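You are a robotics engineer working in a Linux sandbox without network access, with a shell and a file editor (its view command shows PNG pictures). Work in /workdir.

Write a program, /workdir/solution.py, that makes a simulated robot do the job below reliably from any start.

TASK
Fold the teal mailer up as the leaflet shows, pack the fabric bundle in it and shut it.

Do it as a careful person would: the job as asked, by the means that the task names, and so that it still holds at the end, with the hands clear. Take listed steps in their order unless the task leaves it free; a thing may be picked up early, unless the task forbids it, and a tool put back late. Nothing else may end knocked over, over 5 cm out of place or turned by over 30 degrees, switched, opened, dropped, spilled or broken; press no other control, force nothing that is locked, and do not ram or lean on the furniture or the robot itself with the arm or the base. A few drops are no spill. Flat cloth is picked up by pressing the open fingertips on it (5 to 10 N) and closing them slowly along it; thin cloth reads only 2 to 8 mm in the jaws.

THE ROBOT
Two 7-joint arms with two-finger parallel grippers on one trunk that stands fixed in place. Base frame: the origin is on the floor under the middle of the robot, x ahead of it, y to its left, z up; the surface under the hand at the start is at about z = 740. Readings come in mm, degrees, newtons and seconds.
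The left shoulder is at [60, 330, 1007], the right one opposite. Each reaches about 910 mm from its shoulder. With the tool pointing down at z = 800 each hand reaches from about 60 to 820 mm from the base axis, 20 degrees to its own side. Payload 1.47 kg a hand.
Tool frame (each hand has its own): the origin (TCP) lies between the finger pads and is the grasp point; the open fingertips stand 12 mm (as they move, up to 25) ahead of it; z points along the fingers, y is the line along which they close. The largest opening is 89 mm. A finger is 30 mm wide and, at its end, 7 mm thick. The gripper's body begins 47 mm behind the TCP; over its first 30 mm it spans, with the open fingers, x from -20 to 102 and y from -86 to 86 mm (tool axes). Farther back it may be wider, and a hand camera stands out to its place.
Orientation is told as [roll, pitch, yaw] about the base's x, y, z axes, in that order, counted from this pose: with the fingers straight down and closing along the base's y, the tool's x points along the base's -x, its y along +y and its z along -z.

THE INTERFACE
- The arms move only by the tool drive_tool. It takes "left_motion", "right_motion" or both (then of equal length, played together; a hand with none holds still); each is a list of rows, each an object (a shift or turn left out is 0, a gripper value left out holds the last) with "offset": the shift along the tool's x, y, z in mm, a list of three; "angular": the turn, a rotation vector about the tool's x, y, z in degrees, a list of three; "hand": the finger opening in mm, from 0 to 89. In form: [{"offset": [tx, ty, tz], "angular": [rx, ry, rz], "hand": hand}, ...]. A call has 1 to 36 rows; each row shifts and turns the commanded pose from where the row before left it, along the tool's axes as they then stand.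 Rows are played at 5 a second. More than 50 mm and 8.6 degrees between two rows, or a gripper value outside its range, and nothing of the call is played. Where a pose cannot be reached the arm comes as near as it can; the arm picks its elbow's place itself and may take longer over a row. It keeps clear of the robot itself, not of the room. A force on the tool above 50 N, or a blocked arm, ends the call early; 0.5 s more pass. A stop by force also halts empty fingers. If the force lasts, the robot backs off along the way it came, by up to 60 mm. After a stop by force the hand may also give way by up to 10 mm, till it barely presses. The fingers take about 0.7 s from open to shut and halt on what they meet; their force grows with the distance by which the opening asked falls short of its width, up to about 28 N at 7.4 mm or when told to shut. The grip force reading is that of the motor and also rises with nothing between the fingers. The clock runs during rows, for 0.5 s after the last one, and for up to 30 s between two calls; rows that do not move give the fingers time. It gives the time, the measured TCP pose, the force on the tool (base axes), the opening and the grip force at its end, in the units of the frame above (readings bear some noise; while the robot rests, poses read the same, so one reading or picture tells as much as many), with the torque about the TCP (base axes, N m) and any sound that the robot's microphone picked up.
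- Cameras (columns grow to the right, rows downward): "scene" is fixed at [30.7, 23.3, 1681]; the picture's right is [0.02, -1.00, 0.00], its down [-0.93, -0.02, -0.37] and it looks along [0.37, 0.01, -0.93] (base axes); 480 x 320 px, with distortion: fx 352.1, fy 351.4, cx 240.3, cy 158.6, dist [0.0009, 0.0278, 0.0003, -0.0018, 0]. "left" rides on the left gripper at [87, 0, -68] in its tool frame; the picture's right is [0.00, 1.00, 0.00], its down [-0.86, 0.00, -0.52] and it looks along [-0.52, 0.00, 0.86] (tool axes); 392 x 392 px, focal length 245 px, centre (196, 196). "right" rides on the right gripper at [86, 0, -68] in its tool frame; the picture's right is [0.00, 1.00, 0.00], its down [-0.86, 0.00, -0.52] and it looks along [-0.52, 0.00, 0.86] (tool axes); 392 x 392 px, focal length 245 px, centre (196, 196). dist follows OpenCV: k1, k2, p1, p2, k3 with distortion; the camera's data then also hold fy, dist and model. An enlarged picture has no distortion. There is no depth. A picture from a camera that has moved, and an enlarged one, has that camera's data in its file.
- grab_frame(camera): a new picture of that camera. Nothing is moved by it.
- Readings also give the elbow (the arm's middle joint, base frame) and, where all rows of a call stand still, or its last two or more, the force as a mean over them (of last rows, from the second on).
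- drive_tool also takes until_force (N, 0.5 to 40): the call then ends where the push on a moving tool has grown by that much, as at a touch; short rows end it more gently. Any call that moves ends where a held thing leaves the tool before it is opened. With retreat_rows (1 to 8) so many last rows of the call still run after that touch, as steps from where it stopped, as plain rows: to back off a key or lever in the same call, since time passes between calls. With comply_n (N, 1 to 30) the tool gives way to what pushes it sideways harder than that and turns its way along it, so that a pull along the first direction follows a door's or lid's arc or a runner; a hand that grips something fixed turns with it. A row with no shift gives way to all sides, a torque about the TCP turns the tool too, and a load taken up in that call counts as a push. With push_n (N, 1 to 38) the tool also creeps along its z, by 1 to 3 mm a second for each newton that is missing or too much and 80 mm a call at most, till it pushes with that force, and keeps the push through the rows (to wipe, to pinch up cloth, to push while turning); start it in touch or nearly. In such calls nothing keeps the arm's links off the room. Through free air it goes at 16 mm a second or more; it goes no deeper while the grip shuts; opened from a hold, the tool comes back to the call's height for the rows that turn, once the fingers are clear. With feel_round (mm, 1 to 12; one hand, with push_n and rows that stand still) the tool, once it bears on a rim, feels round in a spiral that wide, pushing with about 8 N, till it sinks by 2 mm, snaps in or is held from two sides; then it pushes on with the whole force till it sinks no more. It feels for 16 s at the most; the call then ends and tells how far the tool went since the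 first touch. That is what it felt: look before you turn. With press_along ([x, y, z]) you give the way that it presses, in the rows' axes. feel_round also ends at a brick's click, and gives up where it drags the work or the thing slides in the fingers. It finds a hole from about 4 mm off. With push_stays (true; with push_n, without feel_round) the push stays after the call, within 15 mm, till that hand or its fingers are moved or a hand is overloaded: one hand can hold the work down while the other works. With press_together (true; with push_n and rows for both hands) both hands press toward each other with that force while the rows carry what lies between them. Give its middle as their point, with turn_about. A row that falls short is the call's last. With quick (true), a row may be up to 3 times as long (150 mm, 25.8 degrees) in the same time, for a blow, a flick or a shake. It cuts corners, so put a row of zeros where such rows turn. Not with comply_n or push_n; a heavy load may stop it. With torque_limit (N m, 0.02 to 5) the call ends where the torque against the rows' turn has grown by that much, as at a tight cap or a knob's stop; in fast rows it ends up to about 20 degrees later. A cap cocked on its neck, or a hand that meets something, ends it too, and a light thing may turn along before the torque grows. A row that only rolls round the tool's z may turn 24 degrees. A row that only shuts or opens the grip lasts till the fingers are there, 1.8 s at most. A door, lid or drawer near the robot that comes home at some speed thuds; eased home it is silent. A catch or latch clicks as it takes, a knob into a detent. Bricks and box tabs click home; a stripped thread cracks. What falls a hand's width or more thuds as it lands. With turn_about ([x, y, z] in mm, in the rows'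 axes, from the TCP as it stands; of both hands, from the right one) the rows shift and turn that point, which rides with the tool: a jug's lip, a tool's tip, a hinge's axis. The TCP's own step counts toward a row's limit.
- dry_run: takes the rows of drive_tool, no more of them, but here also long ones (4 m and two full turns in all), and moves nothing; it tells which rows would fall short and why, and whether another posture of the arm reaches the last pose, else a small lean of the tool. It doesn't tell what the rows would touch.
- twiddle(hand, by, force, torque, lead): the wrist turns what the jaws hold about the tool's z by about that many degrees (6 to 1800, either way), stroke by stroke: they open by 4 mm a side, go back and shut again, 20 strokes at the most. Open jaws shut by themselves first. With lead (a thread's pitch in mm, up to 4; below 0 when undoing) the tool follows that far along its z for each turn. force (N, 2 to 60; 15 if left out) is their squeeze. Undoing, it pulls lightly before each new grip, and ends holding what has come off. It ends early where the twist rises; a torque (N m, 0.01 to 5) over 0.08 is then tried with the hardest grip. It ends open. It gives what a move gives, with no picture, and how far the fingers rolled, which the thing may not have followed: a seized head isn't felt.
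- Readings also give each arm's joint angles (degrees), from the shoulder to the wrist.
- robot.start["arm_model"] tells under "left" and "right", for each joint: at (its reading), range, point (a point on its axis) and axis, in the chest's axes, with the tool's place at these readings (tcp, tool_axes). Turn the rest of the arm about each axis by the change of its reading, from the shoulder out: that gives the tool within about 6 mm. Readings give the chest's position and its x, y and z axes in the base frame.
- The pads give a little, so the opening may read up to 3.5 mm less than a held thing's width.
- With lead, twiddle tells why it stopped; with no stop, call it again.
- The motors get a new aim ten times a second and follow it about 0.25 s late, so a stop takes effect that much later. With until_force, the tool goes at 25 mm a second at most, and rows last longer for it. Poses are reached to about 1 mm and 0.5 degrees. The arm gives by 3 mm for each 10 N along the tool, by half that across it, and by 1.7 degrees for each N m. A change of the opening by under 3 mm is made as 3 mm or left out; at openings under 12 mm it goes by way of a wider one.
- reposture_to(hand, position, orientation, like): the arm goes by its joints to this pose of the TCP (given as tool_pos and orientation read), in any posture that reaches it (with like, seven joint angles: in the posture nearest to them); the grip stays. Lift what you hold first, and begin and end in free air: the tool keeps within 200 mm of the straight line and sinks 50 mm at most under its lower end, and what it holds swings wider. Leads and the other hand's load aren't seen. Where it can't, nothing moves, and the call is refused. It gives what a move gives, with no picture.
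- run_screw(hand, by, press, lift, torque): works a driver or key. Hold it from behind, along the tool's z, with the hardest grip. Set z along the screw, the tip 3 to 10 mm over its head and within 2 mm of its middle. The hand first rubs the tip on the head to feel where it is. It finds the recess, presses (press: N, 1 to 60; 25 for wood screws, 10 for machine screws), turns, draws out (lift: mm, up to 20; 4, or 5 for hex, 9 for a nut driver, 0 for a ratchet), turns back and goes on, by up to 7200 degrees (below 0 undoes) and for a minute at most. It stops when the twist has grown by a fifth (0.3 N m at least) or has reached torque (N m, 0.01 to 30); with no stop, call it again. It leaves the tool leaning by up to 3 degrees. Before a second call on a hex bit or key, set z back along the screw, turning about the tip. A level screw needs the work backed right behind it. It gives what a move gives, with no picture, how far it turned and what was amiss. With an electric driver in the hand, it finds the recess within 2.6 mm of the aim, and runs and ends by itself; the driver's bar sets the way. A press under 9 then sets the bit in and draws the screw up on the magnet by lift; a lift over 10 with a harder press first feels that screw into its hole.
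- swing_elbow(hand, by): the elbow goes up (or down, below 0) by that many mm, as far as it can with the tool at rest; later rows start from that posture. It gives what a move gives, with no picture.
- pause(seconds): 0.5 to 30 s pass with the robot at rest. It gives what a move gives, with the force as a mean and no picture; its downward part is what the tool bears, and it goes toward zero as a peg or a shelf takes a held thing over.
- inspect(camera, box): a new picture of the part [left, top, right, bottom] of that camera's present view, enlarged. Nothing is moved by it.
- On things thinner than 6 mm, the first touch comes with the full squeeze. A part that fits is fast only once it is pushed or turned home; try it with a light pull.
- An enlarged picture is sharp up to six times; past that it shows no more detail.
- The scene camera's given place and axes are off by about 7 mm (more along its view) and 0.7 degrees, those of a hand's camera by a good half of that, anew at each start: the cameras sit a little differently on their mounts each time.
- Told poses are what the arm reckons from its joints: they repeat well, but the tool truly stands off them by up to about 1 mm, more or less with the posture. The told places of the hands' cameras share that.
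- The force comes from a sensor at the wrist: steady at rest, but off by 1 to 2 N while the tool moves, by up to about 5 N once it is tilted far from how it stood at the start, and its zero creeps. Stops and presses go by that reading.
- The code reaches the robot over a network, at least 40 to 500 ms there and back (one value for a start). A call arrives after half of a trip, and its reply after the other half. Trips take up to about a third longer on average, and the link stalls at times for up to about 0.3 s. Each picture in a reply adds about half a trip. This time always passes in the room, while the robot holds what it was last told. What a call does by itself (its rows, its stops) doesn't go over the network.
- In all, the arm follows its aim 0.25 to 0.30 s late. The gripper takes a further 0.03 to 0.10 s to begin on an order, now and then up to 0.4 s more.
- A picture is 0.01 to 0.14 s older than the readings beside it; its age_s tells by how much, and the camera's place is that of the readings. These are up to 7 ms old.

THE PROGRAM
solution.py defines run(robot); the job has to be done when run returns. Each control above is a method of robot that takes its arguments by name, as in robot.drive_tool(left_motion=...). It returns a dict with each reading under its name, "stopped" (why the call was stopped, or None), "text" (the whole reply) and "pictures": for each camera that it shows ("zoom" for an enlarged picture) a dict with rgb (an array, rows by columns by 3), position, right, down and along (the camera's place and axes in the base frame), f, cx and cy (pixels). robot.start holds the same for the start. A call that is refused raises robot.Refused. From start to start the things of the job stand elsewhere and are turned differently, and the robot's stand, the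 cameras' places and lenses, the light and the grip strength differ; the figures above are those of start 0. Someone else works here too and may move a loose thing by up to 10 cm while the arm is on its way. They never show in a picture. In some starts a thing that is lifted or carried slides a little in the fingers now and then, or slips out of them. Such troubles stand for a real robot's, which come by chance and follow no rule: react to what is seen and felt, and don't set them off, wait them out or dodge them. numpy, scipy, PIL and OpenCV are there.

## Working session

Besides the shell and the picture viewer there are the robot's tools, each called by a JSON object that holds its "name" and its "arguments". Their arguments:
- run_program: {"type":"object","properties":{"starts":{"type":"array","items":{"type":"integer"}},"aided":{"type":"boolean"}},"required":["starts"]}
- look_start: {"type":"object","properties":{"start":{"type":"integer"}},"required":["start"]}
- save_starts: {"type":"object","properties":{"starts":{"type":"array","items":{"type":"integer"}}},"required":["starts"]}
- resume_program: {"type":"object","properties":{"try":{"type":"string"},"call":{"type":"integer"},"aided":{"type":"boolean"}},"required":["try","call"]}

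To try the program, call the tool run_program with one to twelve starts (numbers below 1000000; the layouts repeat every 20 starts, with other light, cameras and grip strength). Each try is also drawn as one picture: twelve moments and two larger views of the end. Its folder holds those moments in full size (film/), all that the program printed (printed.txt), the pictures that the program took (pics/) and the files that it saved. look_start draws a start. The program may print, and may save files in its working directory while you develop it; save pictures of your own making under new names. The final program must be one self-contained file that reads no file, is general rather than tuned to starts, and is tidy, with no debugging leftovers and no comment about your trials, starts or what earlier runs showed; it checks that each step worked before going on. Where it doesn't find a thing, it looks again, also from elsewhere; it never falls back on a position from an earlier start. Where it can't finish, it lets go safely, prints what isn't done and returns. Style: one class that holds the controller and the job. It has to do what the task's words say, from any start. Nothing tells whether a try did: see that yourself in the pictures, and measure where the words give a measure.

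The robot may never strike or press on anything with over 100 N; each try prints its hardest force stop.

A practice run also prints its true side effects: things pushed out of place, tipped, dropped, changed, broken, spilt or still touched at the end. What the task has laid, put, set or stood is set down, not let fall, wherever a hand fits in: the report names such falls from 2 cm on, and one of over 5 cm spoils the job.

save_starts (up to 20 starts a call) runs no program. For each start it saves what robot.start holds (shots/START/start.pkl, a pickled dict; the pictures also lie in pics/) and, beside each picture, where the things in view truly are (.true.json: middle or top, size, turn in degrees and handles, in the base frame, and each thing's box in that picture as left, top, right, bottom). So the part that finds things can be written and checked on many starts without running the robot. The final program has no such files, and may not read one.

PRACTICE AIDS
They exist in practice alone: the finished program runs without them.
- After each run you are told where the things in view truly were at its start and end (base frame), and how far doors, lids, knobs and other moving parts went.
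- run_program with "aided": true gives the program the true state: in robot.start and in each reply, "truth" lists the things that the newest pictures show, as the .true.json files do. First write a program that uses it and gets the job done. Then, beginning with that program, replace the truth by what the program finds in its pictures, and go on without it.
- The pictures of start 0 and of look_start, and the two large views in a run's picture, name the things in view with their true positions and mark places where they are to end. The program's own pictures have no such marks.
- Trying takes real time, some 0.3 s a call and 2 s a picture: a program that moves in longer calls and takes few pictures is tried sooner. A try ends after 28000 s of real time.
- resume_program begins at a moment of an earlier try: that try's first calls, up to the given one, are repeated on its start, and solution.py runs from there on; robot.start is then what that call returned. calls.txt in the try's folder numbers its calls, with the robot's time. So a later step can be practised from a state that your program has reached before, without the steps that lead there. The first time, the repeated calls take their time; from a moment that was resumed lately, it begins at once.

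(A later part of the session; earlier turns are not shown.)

View /workdir/a.png

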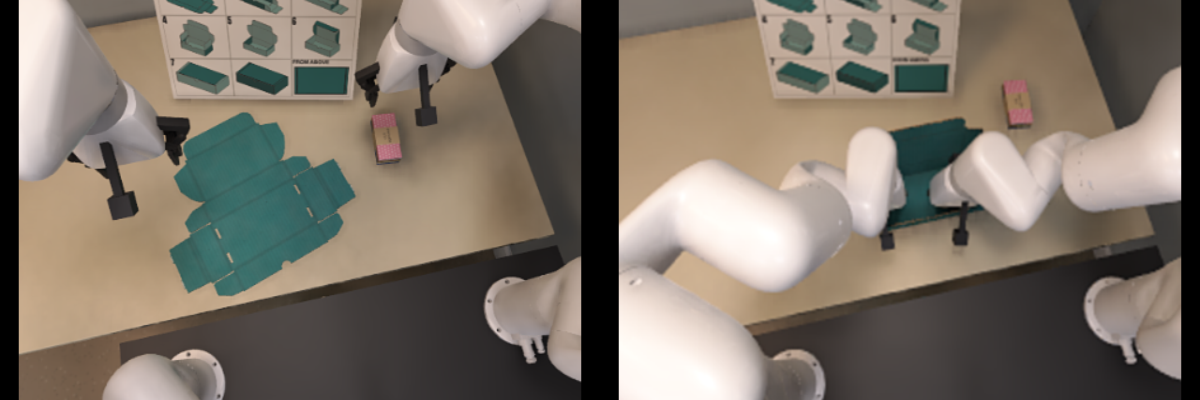

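```bash
cd /workdir; wc -l job/*.py
```

```text
  259 job/a_shapes.py
  214 job/b_motion.py
   98 job/c_eyes.py
  122 job/d_survey.py
  505 job/e_steps.py
   67 job/f_job.py
    2 job/z_run.py
 1267 total
```

```bash
cd /workdir; cat job/e_steps.py
```

```text
    # Making room

    def working_place(self):
        """Where the blank should lie so that a finger can stand on the table before its front edge."""
        return np.array([max(self.table_edge + 122, 312), 0, 0])

    def blank_in_place(self):
        off = self.place - self.working_place()
        return -5 < off[0] < 18 and abs(off[1]) < 25 and abs(wrapped(off[2])) < 4

    def slide_places(self, goal):
        """The places that the blank passes on its way to the goal."""
        way = goal - self.place
        way[2] = wrapped(way[2])
        count = int(max(np.linalg.norm(way[:2]) / 10, abs(way[2]) / 3)) + 2
        return [self.place + way * step / count for step in range(count + 1)]

    def room_round(self, spot):
        """How far a spot on the table is from all that the blank and the hands at work on it will sweep."""
        goal = self.working_place()
        fingers = [(u, v, 0) for u in (-100, 100) for v in (-175, 175)]
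        swept = [carried(frame_at(*place), np.vstack([EDGES.point, fingers])) for place in self.slide_places(goal)]
        hands = carried(frame_at(*self.box_place()), [(u, v, 0) for u in (-100, -30, 40) for v in range(-340, 341, 20)])
        return np.linalg.norm(np.vstack(swept + [hands])[:, :2] - spot[:2], axis=1).min()

    def bundle_out_of_the_way(self):
        return self.room_round(self.find_bundle()) > 72

    def park_bundle(self):
        spot = max((np.array([520, y]) for y in (-255, -280, -305)), key=lambda spot: min(82, self.room_round(spot)))
        self.take_bundle()
        held = moved(self.aimed(self.hand), z=12, rows=2)
        over = moved(held, *(spot * (1, -1) - held.pose[:2, 3]), rows=10)
        self.move([held, over], carrying=True)
        self.move([moved(over, z=-13, rows=3)], until_force=5, carrying=True)
        self.move([Step(None, 80, 3), Step(moved(over, z=60).pose, None, 3)])

    def place_blank(self):
        """Cages the blank by a finger in each of two opposite corners of its outline and slides it along."""
        goal = self.working_place()
        goal[0] += np.clip(goal[0] - self.place[0], 0, 8)  # The blank lags behind the fingers.
        yaw = wrapped(self.place[2])
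        half_turn = 180 * np.sign(yaw) * (abs(yaw) > 110)
        if half_turn:
            goal[2] = np.clip(-half_turn, -100, 100) + half_turn
        frames = [frame_at(x, y, turned - half_turn) for x, y, turned in self.slide_places(goal)]
        end = 1 if yaw > half_turn else -1

        def corners(frame, out, z, rows=1):
            steps = [tip_at((k * (70 + out), 152 + out, 0), tool(180, 5.5, 90), 60, y=-30) for k in (end, -end)]
            return [Step(shift(z=height - TABLE) @ frame @ step.pose, 60, rows)
                    for step, height in zip((steps[0], mirrored(steps[1])), np.broadcast_to(z, 2))]

        def play(*pairs):
            self.move([pair[0] for pair in pairs] + [REST], [pair[1] for pair in pairs] + [REST], touching=True)

        self.work_with('left', frame_at(0, 0))
        self.fly(*corners(frames[0], 10, 14))
        play(corners(frames[0], 10, 4, 3), corners(frames[0], 10, -1.5, 4))
        for hand in SIGN:
            self.push(hand, -Z, 4.5, 3.0)
        depth = [self.aimed(hand).pose[2, 3] - step.pose[2, 3] for hand, step in zip(SIGN, corners(frames[0], 10, 0))]
        play(corners(frames[0], 0, depth, 4), *[corners(frame, 0, depth) for frame in frames[1:]])
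        play(corners(frames[-1], 8, 1, 2))
        self.place = goal

    # Front and back walls

    def overbend(self, flap, x, goal):
        """Presses a flap on until the fingertip shows that it has reached the goal; card springs back a long way."""
        for _ in range(8):
            tip = self.fingertip(self.hand, x) - flap.hinge
            radius = np.hypot(tip @ flap.out, tip @ flap.inward)
            angle = np.degrees(np.arctan2(tip @ flap.inward, tip @ flap.out) + HALF_CARD / radius)
            if angle > goal - 1 or np.linalg.norm(self.force(self.hand)) > 32:
                return
            self.nudge(self.hand, -flap_axes(flap, angle)[1] * min(4, 1 + 1.2 * radius * np.radians(goal - angle)))

    def seat_on_edge(self, finger, edge, way, force, stiffness):
        """Stands a finger on the table before an edge and pushes on the edge; gives the table's height as felt.

        finger(distance, z, rows) is the step for the finger at a distance from the mailer's middle.
        """
        self.move([finger(edge + 7, 8, 3), finger(edge + 7, 3, 3), finger(edge + 7, -2, 5), REST], touching=True)
        self.push(self.hand, -Z, 3, 3.2)
        z = self.aimed(self.hand).pose[2, 3] - finger(0, 0).pose[2, 3]
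        if not -7 < z < 1.5:
            raise RuntimeError('the finger does not stand on the table')
        self.move([finger(edge, z + 0.3, 2), finger(edge - force / stiffness, z + 0.5, 3), REST])
        self.push(self.hand, way, force, stiffness)
        return z

    def raise_front_wall(self):
        """Lifts floor and front wall by their edge, so that a finger gets under the wall and can fold it."""
        if not self.blank_in_place():
            self.place_blank()
            self.survey()
        self.work_with('left')
        wall = Flap(np.array([-54, 0, HALF_CARD]), -U, Z, 47)
        floor = Flap(np.array([54, 0, HALF_CARD]), -U, Z, 155)

        def upright(distance, z, rows=1):
            return tip_at((-distance, 0, z), tool(0, 2), WIDE, x=-15, rows=rows)

        def leaning(u, z, rows=1):
            return tip_at((u, 0, z), tool(0, 26, 180), WIDE, x=-15, rows=rows)

        def lifting(angle, radius):
            return tip_at(flap_point(floor, angle, radius, HALF_CARD - z), tool(0, 2), WIDE, x=-15)

        on_back_wall, on_floor = (tip_at((u, 0, 0), tool(180, 25), WIDE, x=15) for u in (78, 0))
        self.fly(upright(108, 25), moved(on_back_wall, z=25))
        self.hold_down(on_back_wall, 20)
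        z = self.seat_on_edge(upright, 101, U, 9, 1.8)
        radius = 54 - carried(self.aimed(self.hand).pose, (-15, 0, tip_reach(WIDE)))[0]
        self.move([lifting(angle, radius) for angle in (*np.arange(1.5, 16, 1.5), *range(17, 36, 2))] + [REST])
        self.move([lifting(angle, radius) for angle in range(32, 19, -3)]
                  + [lifting(17, radius + 3), lifting(14, radius + 6), lifting(13, radius + 9), lifting(13, 162), REST,
                     leaning(-112, 25), leaning(-104, 15.5), leaning(-90, 15.5, 3), REST])
        self.move(other=self.holder_off() + [moved(on_floor, z=25)])
        self.holder = on_floor
        self.move([Step(rows=3), leaning(-84, 18, 3), leaning(-80, 21, 3), REST],
                  [moved(on_floor, z=15), moved(on_floor, z=3, rows=4),
                   Step(moved(on_floor, z=3).pose @ shift(z=7), WIDE, 3), REST])
        self.even_out(18)
        self.move([laid_on(wall, angle, 34, tool(0, 26, 180), WIDE, x=-15)
                   for angle in (*range(54, 97, 6), *range(85, 34, -10))] + [leaning(-105, 45, 2)])
        self.move(other=self.holder_off())

    def crease_front_wall(self):
        self.work_with('left')
        wall = Flap(np.array([-54, 0, HALF_CARD]), -U, Z, 47)
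        holder = tip_at((35, 0, 0), tool(180, 25), WIDE, x=15)

        def folding(angle):
            attitude = tool(0, np.interp(angle, (90, 150), (26, 5)), 180)
            return laid_on(wall, angle, np.interp(angle, (30, 60, 90, 140), (41, 34, 34, 40)), attitude, WIDE, x=-15)

        way = [folding(angle) for angle in range(30, 151, 6) if angle > self.angles['front wall'] - 14]
        self.fly(moved(way[0], u=-22, z=4), moved(holder, z=25))
        self.hold_down(holder, 18)
        self.move([way[0]._replace(rows=3)] + way[1:] + [folding(157)._replace(rows=2), REST])
        self.overbend(wall, -15, 160)
        self.move([folding(160)._replace(rows=3)] + [folding(angle) for angle in range(150, 74, -10)]
                  + [moved(folding(80), u=-15, z=35)])
        self.move(other=self.holder_off())

    def near_place(self):
        """As near to the robot as the table and the arms allow, which leaves the most room behind the lid."""
        return max(self.table_edge + 76, 300)

    def draw_near(self):
        """Hooks two fingers behind the front wall and draws the mailer toward the robot."""
        goal = self.near_place()
        self.work_with('right', frame_at(self.place[0], self.place[1]))

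        def finger(u, rows=1):
            return tip_at((u, 0, 14), tool(180, 20), WIDE, x=-15, rows=rows)

        self.helper_aside()
        self.fly(finger(-36))
        self.move([finger(goal - self.place[0] - 52.5, int(self.place[0] - goal) // 6 + 3), REST,
                   finger(goal - self.place[0] - 40, 2)])
        self.place = np.array([goal, self.place[1], 0])

    def fold_back_wall(self):
        """Lifts the lid's far edge, which the first fold has left in the air, and bends it all over the floor."""
        self.work_with('left')
        back = Flap(np.array([54, -10, HALF_CARD]), U, Z, 194)
        holder = tip_at((0, -182, 0), tool(90, 25, -90), WIDE, x=15)

        def folding(angle):
            if angle < 76:
                return tip_at(flap_point(back, angle, 190) + 24 * tool(0, 8)[:3, 2], tool(0, 8), WIDE, x=15)
            attitude = tool(0, np.interp(angle, (105, 128, 140, 155), (8, 18, 18, 10)))
            return laid_on(back, angle, np.interp(angle, (128, 138), (168, 40)), attitude, WIDE, x=15)

        now = max(9.0, self.angles['back wall'] - 1)
        angles = [angle for angle in (*range(12, 73, 4), *range(80, 126, 5), *range(128, 139), 144, 150) if angle > now]
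        self.fly(moved(folding(now), u=15, z=45), moved(holder, z=25))
        self.hold_down(holder, 18)
        if self.move([moved(folding(now), u=15, rows=4)], until_force=6):
            raise RuntimeError('there is no room for the finger behind the lid')
        self.move([moved(folding(now), u=3, rows=3)] + [folding(angle) for angle in angles]
                  + [folding(157)._replace(rows=2), REST])
        self.overbend(back, 15, 160)
        self.move([folding(160)._replace(rows=3)]
                  + [folding(angle) for angle in (150, 140, 136, 134, 132, 130, 128, *range(120, 79, -8))]
                  + [moved(folding(80), u=40, z=60)])
        self.move(other=self.holder_off())

    # Ears and side walls

    def side_holder(self):
        return tip_at((-17, -40, 0), tool(-10, 10, -125), 0)

    def fold_ears(self, side):
        """Sweeps each ear round with the shut jaws, to well past square."""
        self.work_with(side)

        def sweep(end):
            up = np.array([end * cos(87), 0, sin(87)])
            ear = Flap(np.array([54 * end, 99.8, HALF_CARD]) + 16 * up, V, np.array([-end * up[2], 0, end * up[0]]), 52)
            way = []
            for angle in range(-54, 163, 8):
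                if end > 0:
                    attitude = tool(270, np.interp(angle, (100, 160), (28, 32)),
                                    np.interp(angle, (-54, -20, 15, 100), (50, 75, 90, 165)))
                else:
                    attitude = tool(270, np.interp(angle, (20, 100), (0, 10)), 110)
                step = laid_on(ear, angle, 38 + 9 * cos(angle), attitude, 0, height=24)
                way.append(moved(step, z=(20 if end > 0 else 17) - carried(step.pose, (0, 0, tip_reach(0)))[2]))
            return way

        back, front = sweep(1), sweep(-1)
        self.fly(moved(back[0], 15, 25, 30), moved(self.side_holder(), z=25))
        self.hold_down(self.side_holder(), 18)
        self.move([moved(back[0], u=8)] + back + [Step(rows=4)] + back[-2:-10:-2] + [moved(back[-10], -10, 15, 45)])
        self.move([moved(front[0], z=55), front[0]._replace(rows=3)] + front + [Step(rows=4)] + front[-2:-10:-2]
                  + [moved(front[-10], v=10, z=60), moved(front[-10], v=60, z=100)])
        self.move(other=self.holder_off())

    def box_place(self):
        """Far enough out for the arms to work at the mailer's sides."""
        return np.array([max(self.table_edge + 80, 365), 0, 0])

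    def square_walls(self):
        """Presses front and back wall upright, which lowers the ears, and carries the mailer out between them."""
        self.work_with('left', frame_at(0, 0))

        def clamp(place, u, z=36, rows=1):
            steps = tip_at((-u, 0, z), tool(0, 20, 180), WIDE, x=-15), tip_at((u, 0, z), tool(180, 34), WIDE, x=-15)
            return [Step(shift(z=-TABLE) @ frame_at(*place) @ step.pose, WIDE, rows) for step in steps]

        front, back = clamp(self.place, 80, 50)
        self.fly(front, moved(back, u=25))
        way = [clamp(self.place, 66, rows=3), clamp(self.place, 52, rows=5)]
        way += [clamp(place, 52) for place in self.slide_places(self.box_place())]
        way += [clamp(self.box_place(), 66, rows=4), clamp(self.box_place(), 80, 50)]
        self.move(*zip(*way))
        self.move(other=[moved(way[-1][1], u=10, v=-150, z=30)])
        self.place = self.box_place()

    def box_in_place(self):
        upright = min(self.angles['front wall'], self.angles['back wall']) > 78
        return upright and np.linalg.norm((self.place - self.box_place())[:2]) < 30

    def raise_side_wall(self, side):
        """Lifts the inner wall by its edge until it stays ajar, then gets under the outer wall and stands it up."""
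        self.work_with(side)
        inner = Flap(np.array([0, 152, HALF_CARD]), V, Z, 50)
        outer = Flap(np.array([0, 103.2, HALF_CARD]), V, Z, 50)

        def finger(v, z, rows=1, lean=-2):
            return tip_at((-12, v, z), tool(270, lean, 90), 0, x=-15, rows=rows)

        def lifting(angle, radius):
            return finger(*flap_point(inner, angle, radius, HALF_CARD - z)[1:],
                          lean=np.interp(angle, (10, 50), (-2, 10)))

        def standing_up(angle):
            return finger(*flap_point(outer, angle, np.interp(angle, (12, 24, 60), (58, 55, 37)))[1:],
                          lean=np.interp(angle, (50, 100), (24, 8)))

        self.fly(finger(211, 25), moved(self.side_holder(), z=25))
        self.hold_down(self.side_holder(), 23)
        z = 0.0
        if sum(self.angles[f'{side} {part}'] for part in SIDE_WALL) < 15:
            z = self.seat_on_edge(finger, 204, -V, 8, 1.4)
            radius = carried(self.aimed(self.hand).pose, (-15, 0, tip_reach(0)))[1] - 152
            for first, last, force in ((3, 15, 8.3), (18, 27, 8.3), (30, 36, 8.3), (39, 54, 7.5)):
                self.move([lifting(angle, radius) for angle in range(first, last + 1, 3)] + [REST])
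                radius += np.clip((np.linalg.norm(self.force(self.hand)) - force) / 1.5, -1.5, 1.5)
            self.move([lifting(angle, radius + slack) for angle, slack in ((46, 1), (38, 3), (30, 6), (24, 12))])
        self.move([finger(211, 14, 2), finger(210, z + 2, 4), finger(201, z + 2.5, 3), finger(198, z + 9, 2, 4),
                   finger(194, 14, 2, 12), finger(186, 16, 2, 18), finger(171, 13, 3, 24), REST])
        self.move([standing_up(angle) for angle in (*range(12, 55, 6), *range(62, 93, 6))] + [Step(rows=3)]
                  + [standing_up(angle) for angle in range(80, 39, -10)] + [finger(185, 45, 3, 15)])
        self.move(other=self.holder_off())

    def roll_side_wall(self, side):
        """One finger rolls the inner wall over the ears while the other backs the outer wall; a press seats it."""
        self.work_with(side)
        way = []
        for angle in range(70, 241, 10):
            outer = np.interp(angle, (70, 150), (42, 90))
            top = outer + min(angle - outer - 10, 98)
            hinge = np.array([-10, 103.2 + 47 * cos(outer) + 6.8 * cos(top), 1.5 + 47 * sin(outer) + 6.8 * sin(top)])
            lean = np.interp(angle, (180, 230), (20, 0))
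            attitude = tool(lean * np.interp(angle, (90, 150), (1.2, 0.8)), lean, 90)
            for grip in range(54, 5, -1):
                step = laid_on(Flap(hinge, V, Z, 50), angle, np.interp(angle, (90, 180, 240), (26, 40, 42)), attitude,
                               grip, y=-grip / 2, fingers=(-1,))
                if outer < 90 or carried(step.pose, finger_points(grip, (1,)))[:, 1].min() < 105.5:
                    break
            way.append(step)
        for grip, v, z in ((26, 93, 11), (22, 95, 13), (18, 97, 15), (14, 99, 17), (10, 100.5, 19), (6, 101, 20)):
            way.append(tip_at((-10, v, z), tool(0), grip))

        def on_top(z, rows=1):
            return tip_at((-12, 99, z), tool(0), 0, rows=rows)

        self.fly(moved(way[0], v=15), moved(self.side_holder(), z=25))
        self.hold_down(self.side_holder(), 18)
        clicks = self.clicks
        self.move(way[:10] + [Step(rows=2)] + [step._replace(rows=2) for step in way[10:]] + [Step(rows=3)])
        self.move([moved(way[-1], z=-14, rows=8), REST])
        self.move([Step(None, 30, 3), Step(moved(way[-1], z=50).pose), on_top(60, 4)])
        self.move([on_top(42, 4), REST])
        for force in (24, 33):
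            if self.clicks == clicks:
                self.push(self.hand, -Z, force, 2.3)
        self.move([on_top(55, 3), on_top(90)])
        self.move(other=self.holder_off())

    # Tuck and wings

    def lid_holder(self):
        return tip_at((-16, 0, 0), tool(0, 12, 180), 0)

    def lid_slope(self):
        """The angle by which the lid stands open."""
        return 180 - self.angles['back wall'] - self.angles['lid']

    def on_lid(self, step):
        """A step that is written for an upright lid, moved to the lid as it stands."""
        tilt = turn(V, 90 - self.angles['back wall'], (54, 0, HALF_CARD)) @ turn(V, -self.angles['lid'], (54, 0, 48.5))
        return step._replace(pose=tilt @ step.pose)

    def fold_tuck(self):
        """Pinches the tuck from the side and rolls the wrist about its crease."""
        self.work_with('right')

        def pinch(v, grip, bend=0, rows=1):
            step = tip_at((54, v, 178), tool(270, 90, 90), 0)
            return self.on_lid(Step(turn(V, -bend, (54, 0, 153.2)) @ step.pose, grip, rows))

        self.fly(Step(shift(55, 200, 210) @ tool(270, 45, 90), 70), moved(self.lid_holder(), -20, 0, 60))
        self.hold_down(self.lid_holder(), 18)
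        start = np.clip(self.angles['tuck'], 0, 50)
        self.move([pinch(130, 70, start), pinch(64, 70, start, 4), pinch(64, 0, start, 5)])
        if not 1 < self.opening(self.hand) < 8:
            raise RuntimeError('the tuck is not in the jaws')
        self.move([pinch(64, 0, bend) for bend in range(5, 101, 5) if bend > start] + [Step(rows=4)]
                  + [pinch(64, 0, bend) for bend in range(95, 54, -10)] + [pinch(64, 30, 55, 3), pinch(150, 30, 55, 3)])
        self.move([Step(shift(40, 190, 230) @ tool(270, 45, 90))], self.holder_off(-20, 60))

    def fold_wing(self, side):
        """Sweeps a wing round with the shut jaws, then squeezes it flat on the lid so that it stays square."""
        self.work_with(side)
        wing, attitude = Flap(np.array([54, 92, 100]), V, -U, 40), tool(270, 60, 90)
        sweep = [self.on_lid(laid_on(wing, angle, np.interp(angle, (60, 100), (31, 27)), attitude, 0, x=-15))
                 for angle in range(-20, 126, 9)]
        squeeze = []
        for angle in range(50, 171, 10):
            turned = turn(Z, -np.interp(angle, (70, 120), (15, 0))) @ attitude
            for grip in range(50, 5, -1):
                step = laid_on(wing, angle, 27, turned, grip, x=-15, y=-grip / 2, fingers=(-1,))
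                if carried(step.pose, (-15, grip / 2, tip_reach(grip)))[0] < np.interp(angle, (90, 140), (63, 57.5)):
                    break
            squeeze.append(self.on_lid(step))
        first_pass = self.angles[f'{side} wing'] < 55
        self.fly(moved(sweep[0] if first_pass else squeeze[0], v=60, z=30), moved(self.lid_holder(), -20, 0, 60))
        self.hold_down(self.lid_holder(), 18)
        if first_pass:
            self.move([sweep[0]._replace(rows=3)] + sweep[1:] + [Step(rows=4)] + sweep[-3:8:-2]
                      + [moved(sweep[9], v=20, rows=2)])
        self.move([moved(squeeze[0], v=15, rows=4), REST] + squeeze + [Step(rows=6)] + squeeze[-2:2:-1]
                  + [moved(squeeze[3], v=55, rows=3)])
        self.move(other=self.holder_off(-20, 60))

    def lean_lid_back(self):
        """Pushes the lid back by its tuck until it stays leaning, which makes room for the hand with the bundle."""
        self.work_with('left')

        def finger(u, v, z, rows=1):
            return tip_at((u, v, z), tool(270, 60, 90), 0, rows=rows)

        way = [Step(turn(V, angle, (54, 0, 48.5)) @ finger(11, 58, 172).pose) for angle in range(0, 49, 6)]
        self.fly(finger(0, 135, 185), moved(self.lid_holder(), -20, 0, 60))
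        self.hold_down(self.lid_holder(), 18)
        self.move([finger(0, 58, 172, 4)] + way + [Step(rows=4)] + way[-2:1:-1] + [finger(20, 150, 200)])
        self.move(other=self.holder_off(-20, 60))

    # Packing and shutting

    def take_bundle(self):
        """Grips the bundle across its middle with the right hand, looking again whenever it is not there."""
        found = self.find_bundle()
        for _ in range(5):
            self.work_with('right', frame_at(0, 0))
            self.helper_aside()
            self.fly(self.over_bundle(found, 110), height=250 if self.aimed(self.hand).pose[2, 3] > 200 else 110)
            found = self.spot_bundle(self.look(self.hand))
            if found is not None:
                self.move([self.over_bundle(found, 44, 3)])
                if not self.move([self.over_bundle(found, 12, 3)], until_force=6) and self.grip_bundle():
                    return
                self.move([Step(None, WIDE, 2), moved(self.aimed(self.hand), z=100, rows=4)])
                found = self.spot_bundle(self.look(self.hand))
            if found is None:
                self.look_round()
                found = self.find_bundle()
        raise RuntimeError('the bundle could not be gripped')

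    def over_bundle(self, found, z, rows=1):
        attitude = tool(15 + (-found[2] - 15) % 180)
        return tip_at((found[0], -found[1], z), attitude, BUNDLE_WIDTH, rows=rows)._replace(grip=80)

    def grip_bundle(self):
        """Shuts the jaws if the bundle lies well between them; tells whether they hold it."""
        found = self.spot_bundle(self.look(self.hand))
        if found is None:
            return False
        along, across, _ = carried(np.linalg.inv(self.measured(self.hand)), (*found[:2], TABLE))
        if abs(along) > 12 or abs(across) > 9:
            return False
        self.move([Step(None, 36, 4)])
        return abs(self.opening(self.hand) - BUNDLE_WIDTH) < 6

    def bundle_packed(self):
        for view in self.views:
            found = self.spot_bundle(view, 2 * HALF_CARD)
            if found is not None:
                u, v, _ = carried(np.linalg.inv(frame_at(*self.place)), (*found[:2], TABLE))
                return abs(u) < 20 and abs(v) < 35 and abs(wrapped(found[2] - self.place[2], 0) % 180 - 90) < 20
        return False

    def pack_bundle(self):
        self.take_bundle()
        self.work_with('right')

        def underside_at(u, v, z, rows=1):
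            return Step(tip_at((u, v, z + 12), tool(90, 3, 180), BUNDLE_WIDTH).pose, None, rows)

        held = moved(self.aimed(self.hand), z=14, rows=2)
        self.move([held, underside_at(held.pose[0, 3], max(230, held.pose[1, 3]), 14, 4), underside_at(-22, 200, 14, 4),
                   underside_at(-22, 190, 66, 3), underside_at(-22, 0, 66, 6), underside_at(-3, 0, 55, 2),
                   underside_at(-1, 0, 18, 4)], carrying=True)
        self.move([underside_at(-1, 0, 2, 3)], until_force=4, carrying=True)
        self.move([Step(None, 59, 3), underside_at(-3, 0, 50, 4), underside_at(-30, 0, 110)])

    def bend_tuck(self):
        """Presses down on the tuck's edge, which brings the lid upright and bends the tuck past square."""
        self.work_with('right')
        slope, bend = self.lid_slope(), self.angles['tuck']
        way = [laid_on(tuck_on(slope - drop), max(bent, bend), 41.9, tool(180, max(15 - drop, -10)), WIDE)
               for drop, bent in ((0, 0), (2, 47), (4, 55), (7, 63), (10, 71), (16, 86), (21, 99), (26, 111))]
        self.helper_aside()
        self.fly(moved(way[0], z=14))
        self.move([step._replace(rows=2) for step in way] + [Step(rows=2)] + way[-2:2:-1] + [moved(way[3], z=14)])

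    def lower_lid(self):
        """Swings the lid down with the fingertips flat on its far crease; a push from above leaves the box in place."""
        self.work_with('right')

        def on_crease(slope, rows=2):
            return tip_at(tuck_on(slope).hinge + (-10, 0, 2), tool(180), WIDE, rows=rows)

        slope = self.lid_slope()
        self.helper_aside()
        self.fly(moved(on_crease(slope), z=32))
        self.move([moved(on_crease(slope), z=20, rows=2)] + [on_crease(low, 3) for low in np.linspace(slope - 7, 12, 9)]
                  + [REST] + [on_crease(low, 1) for low in range(20, 61, 10)])

    def shut_lid(self):
        """Nips the tuck round past square, lowers the lid so that the tuck slips inside, and presses it home.

        The front fingertip bears on the tuck and the rear one on the lid; the helper backs the mailer from behind.
        """
        self.work_with('left')

        def nip(slope, bend, deeper=0.0):
            lean = np.interp(slope, (25, 60), (17, 8))
            point = flap_point(tuck_on(slope), bend, np.interp(bend, (70, 110), (28, 23)))
            along, outer = flap_axes(LID, 180 - slope)
            grip = min(60, ((LID.hinge - point) @ outer + 4) / (np.array([cos(lean), 0, sin(lean)]) @ outer))
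            return tip_at(point - deeper * along, tool(270, lean, 180), grip, y=-grip / 2, rows=2)

        def pressing(slope, lean, grip, z=0.0, rows=1):
            point = flap_point(LID, 180 - slope, 58) + (2, 0, z)
            return tip_at(point, tool(270, lean, 180), grip, y=grip / 2, rows=rows)

        def backing(u, z=35, v=0, rows=1):
            return tip_at((u, v, z), tool(180, 30), WIDE, x=-15, rows=rows)

        def shortfall(slope, bend):
            """The arms and the mailer give way, so the tuck's bend is judged by the distance between the two hands."""
            felt_hinge = np.array([self.fingertip(self.helper, x=-15)[0] - 2, 0, LID.hinge[2]])
            felt = self.fingertip(self.hand, y=-self.opening(self.hand) / 2) - felt_hinge
            return np.linalg.norm(felt[::2]) - np.linalg.norm(flap_point(tuck_on(slope), bend, 23) - LID.hinge)

        slope, bend = self.lid_slope(), self.angles['tuck']
        self.fly(moved(nip(slope, bend), z=12), backing(90, 60, -190), height=200)
        self.move(other=[backing(90, 50), backing(70, rows=2), backing(56.5, rows=3)])
        self.move([nip(slope, bend), nip(slope / 2 + 11, bend + 4), nip(22, bend + 8)])
        deeper = 2.0
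        for states in (((25, 78), (27, 85), (29, 92), (30, 105)), ((30, 118),), ((27, 118), (24, 118)),
                       ((21, 118), (18, 114), (15, 111))):
            self.move([nip(*state, deeper) for state in states] + [REST])
            deeper += np.clip(shortfall(*states[-1]), -2, 5)
        self.move([pressing(15, 13, 52), pressing(14, 8, 62), pressing(12, 4, 76)]
                  + [pressing(low, 0, WIDE) for low in (10, 7, 4, 2, 0)] + [pressing(0, 0, WIDE, -4, 2), REST])
        self.push(self.hand, -Z, 15, 2.4)
        self.move([pressing(0, 0, WIDE, 3, 3), pressing(0, 0, WIDE, 25, 3)], [backing(80, rows=2), backing(90, 50)])
```

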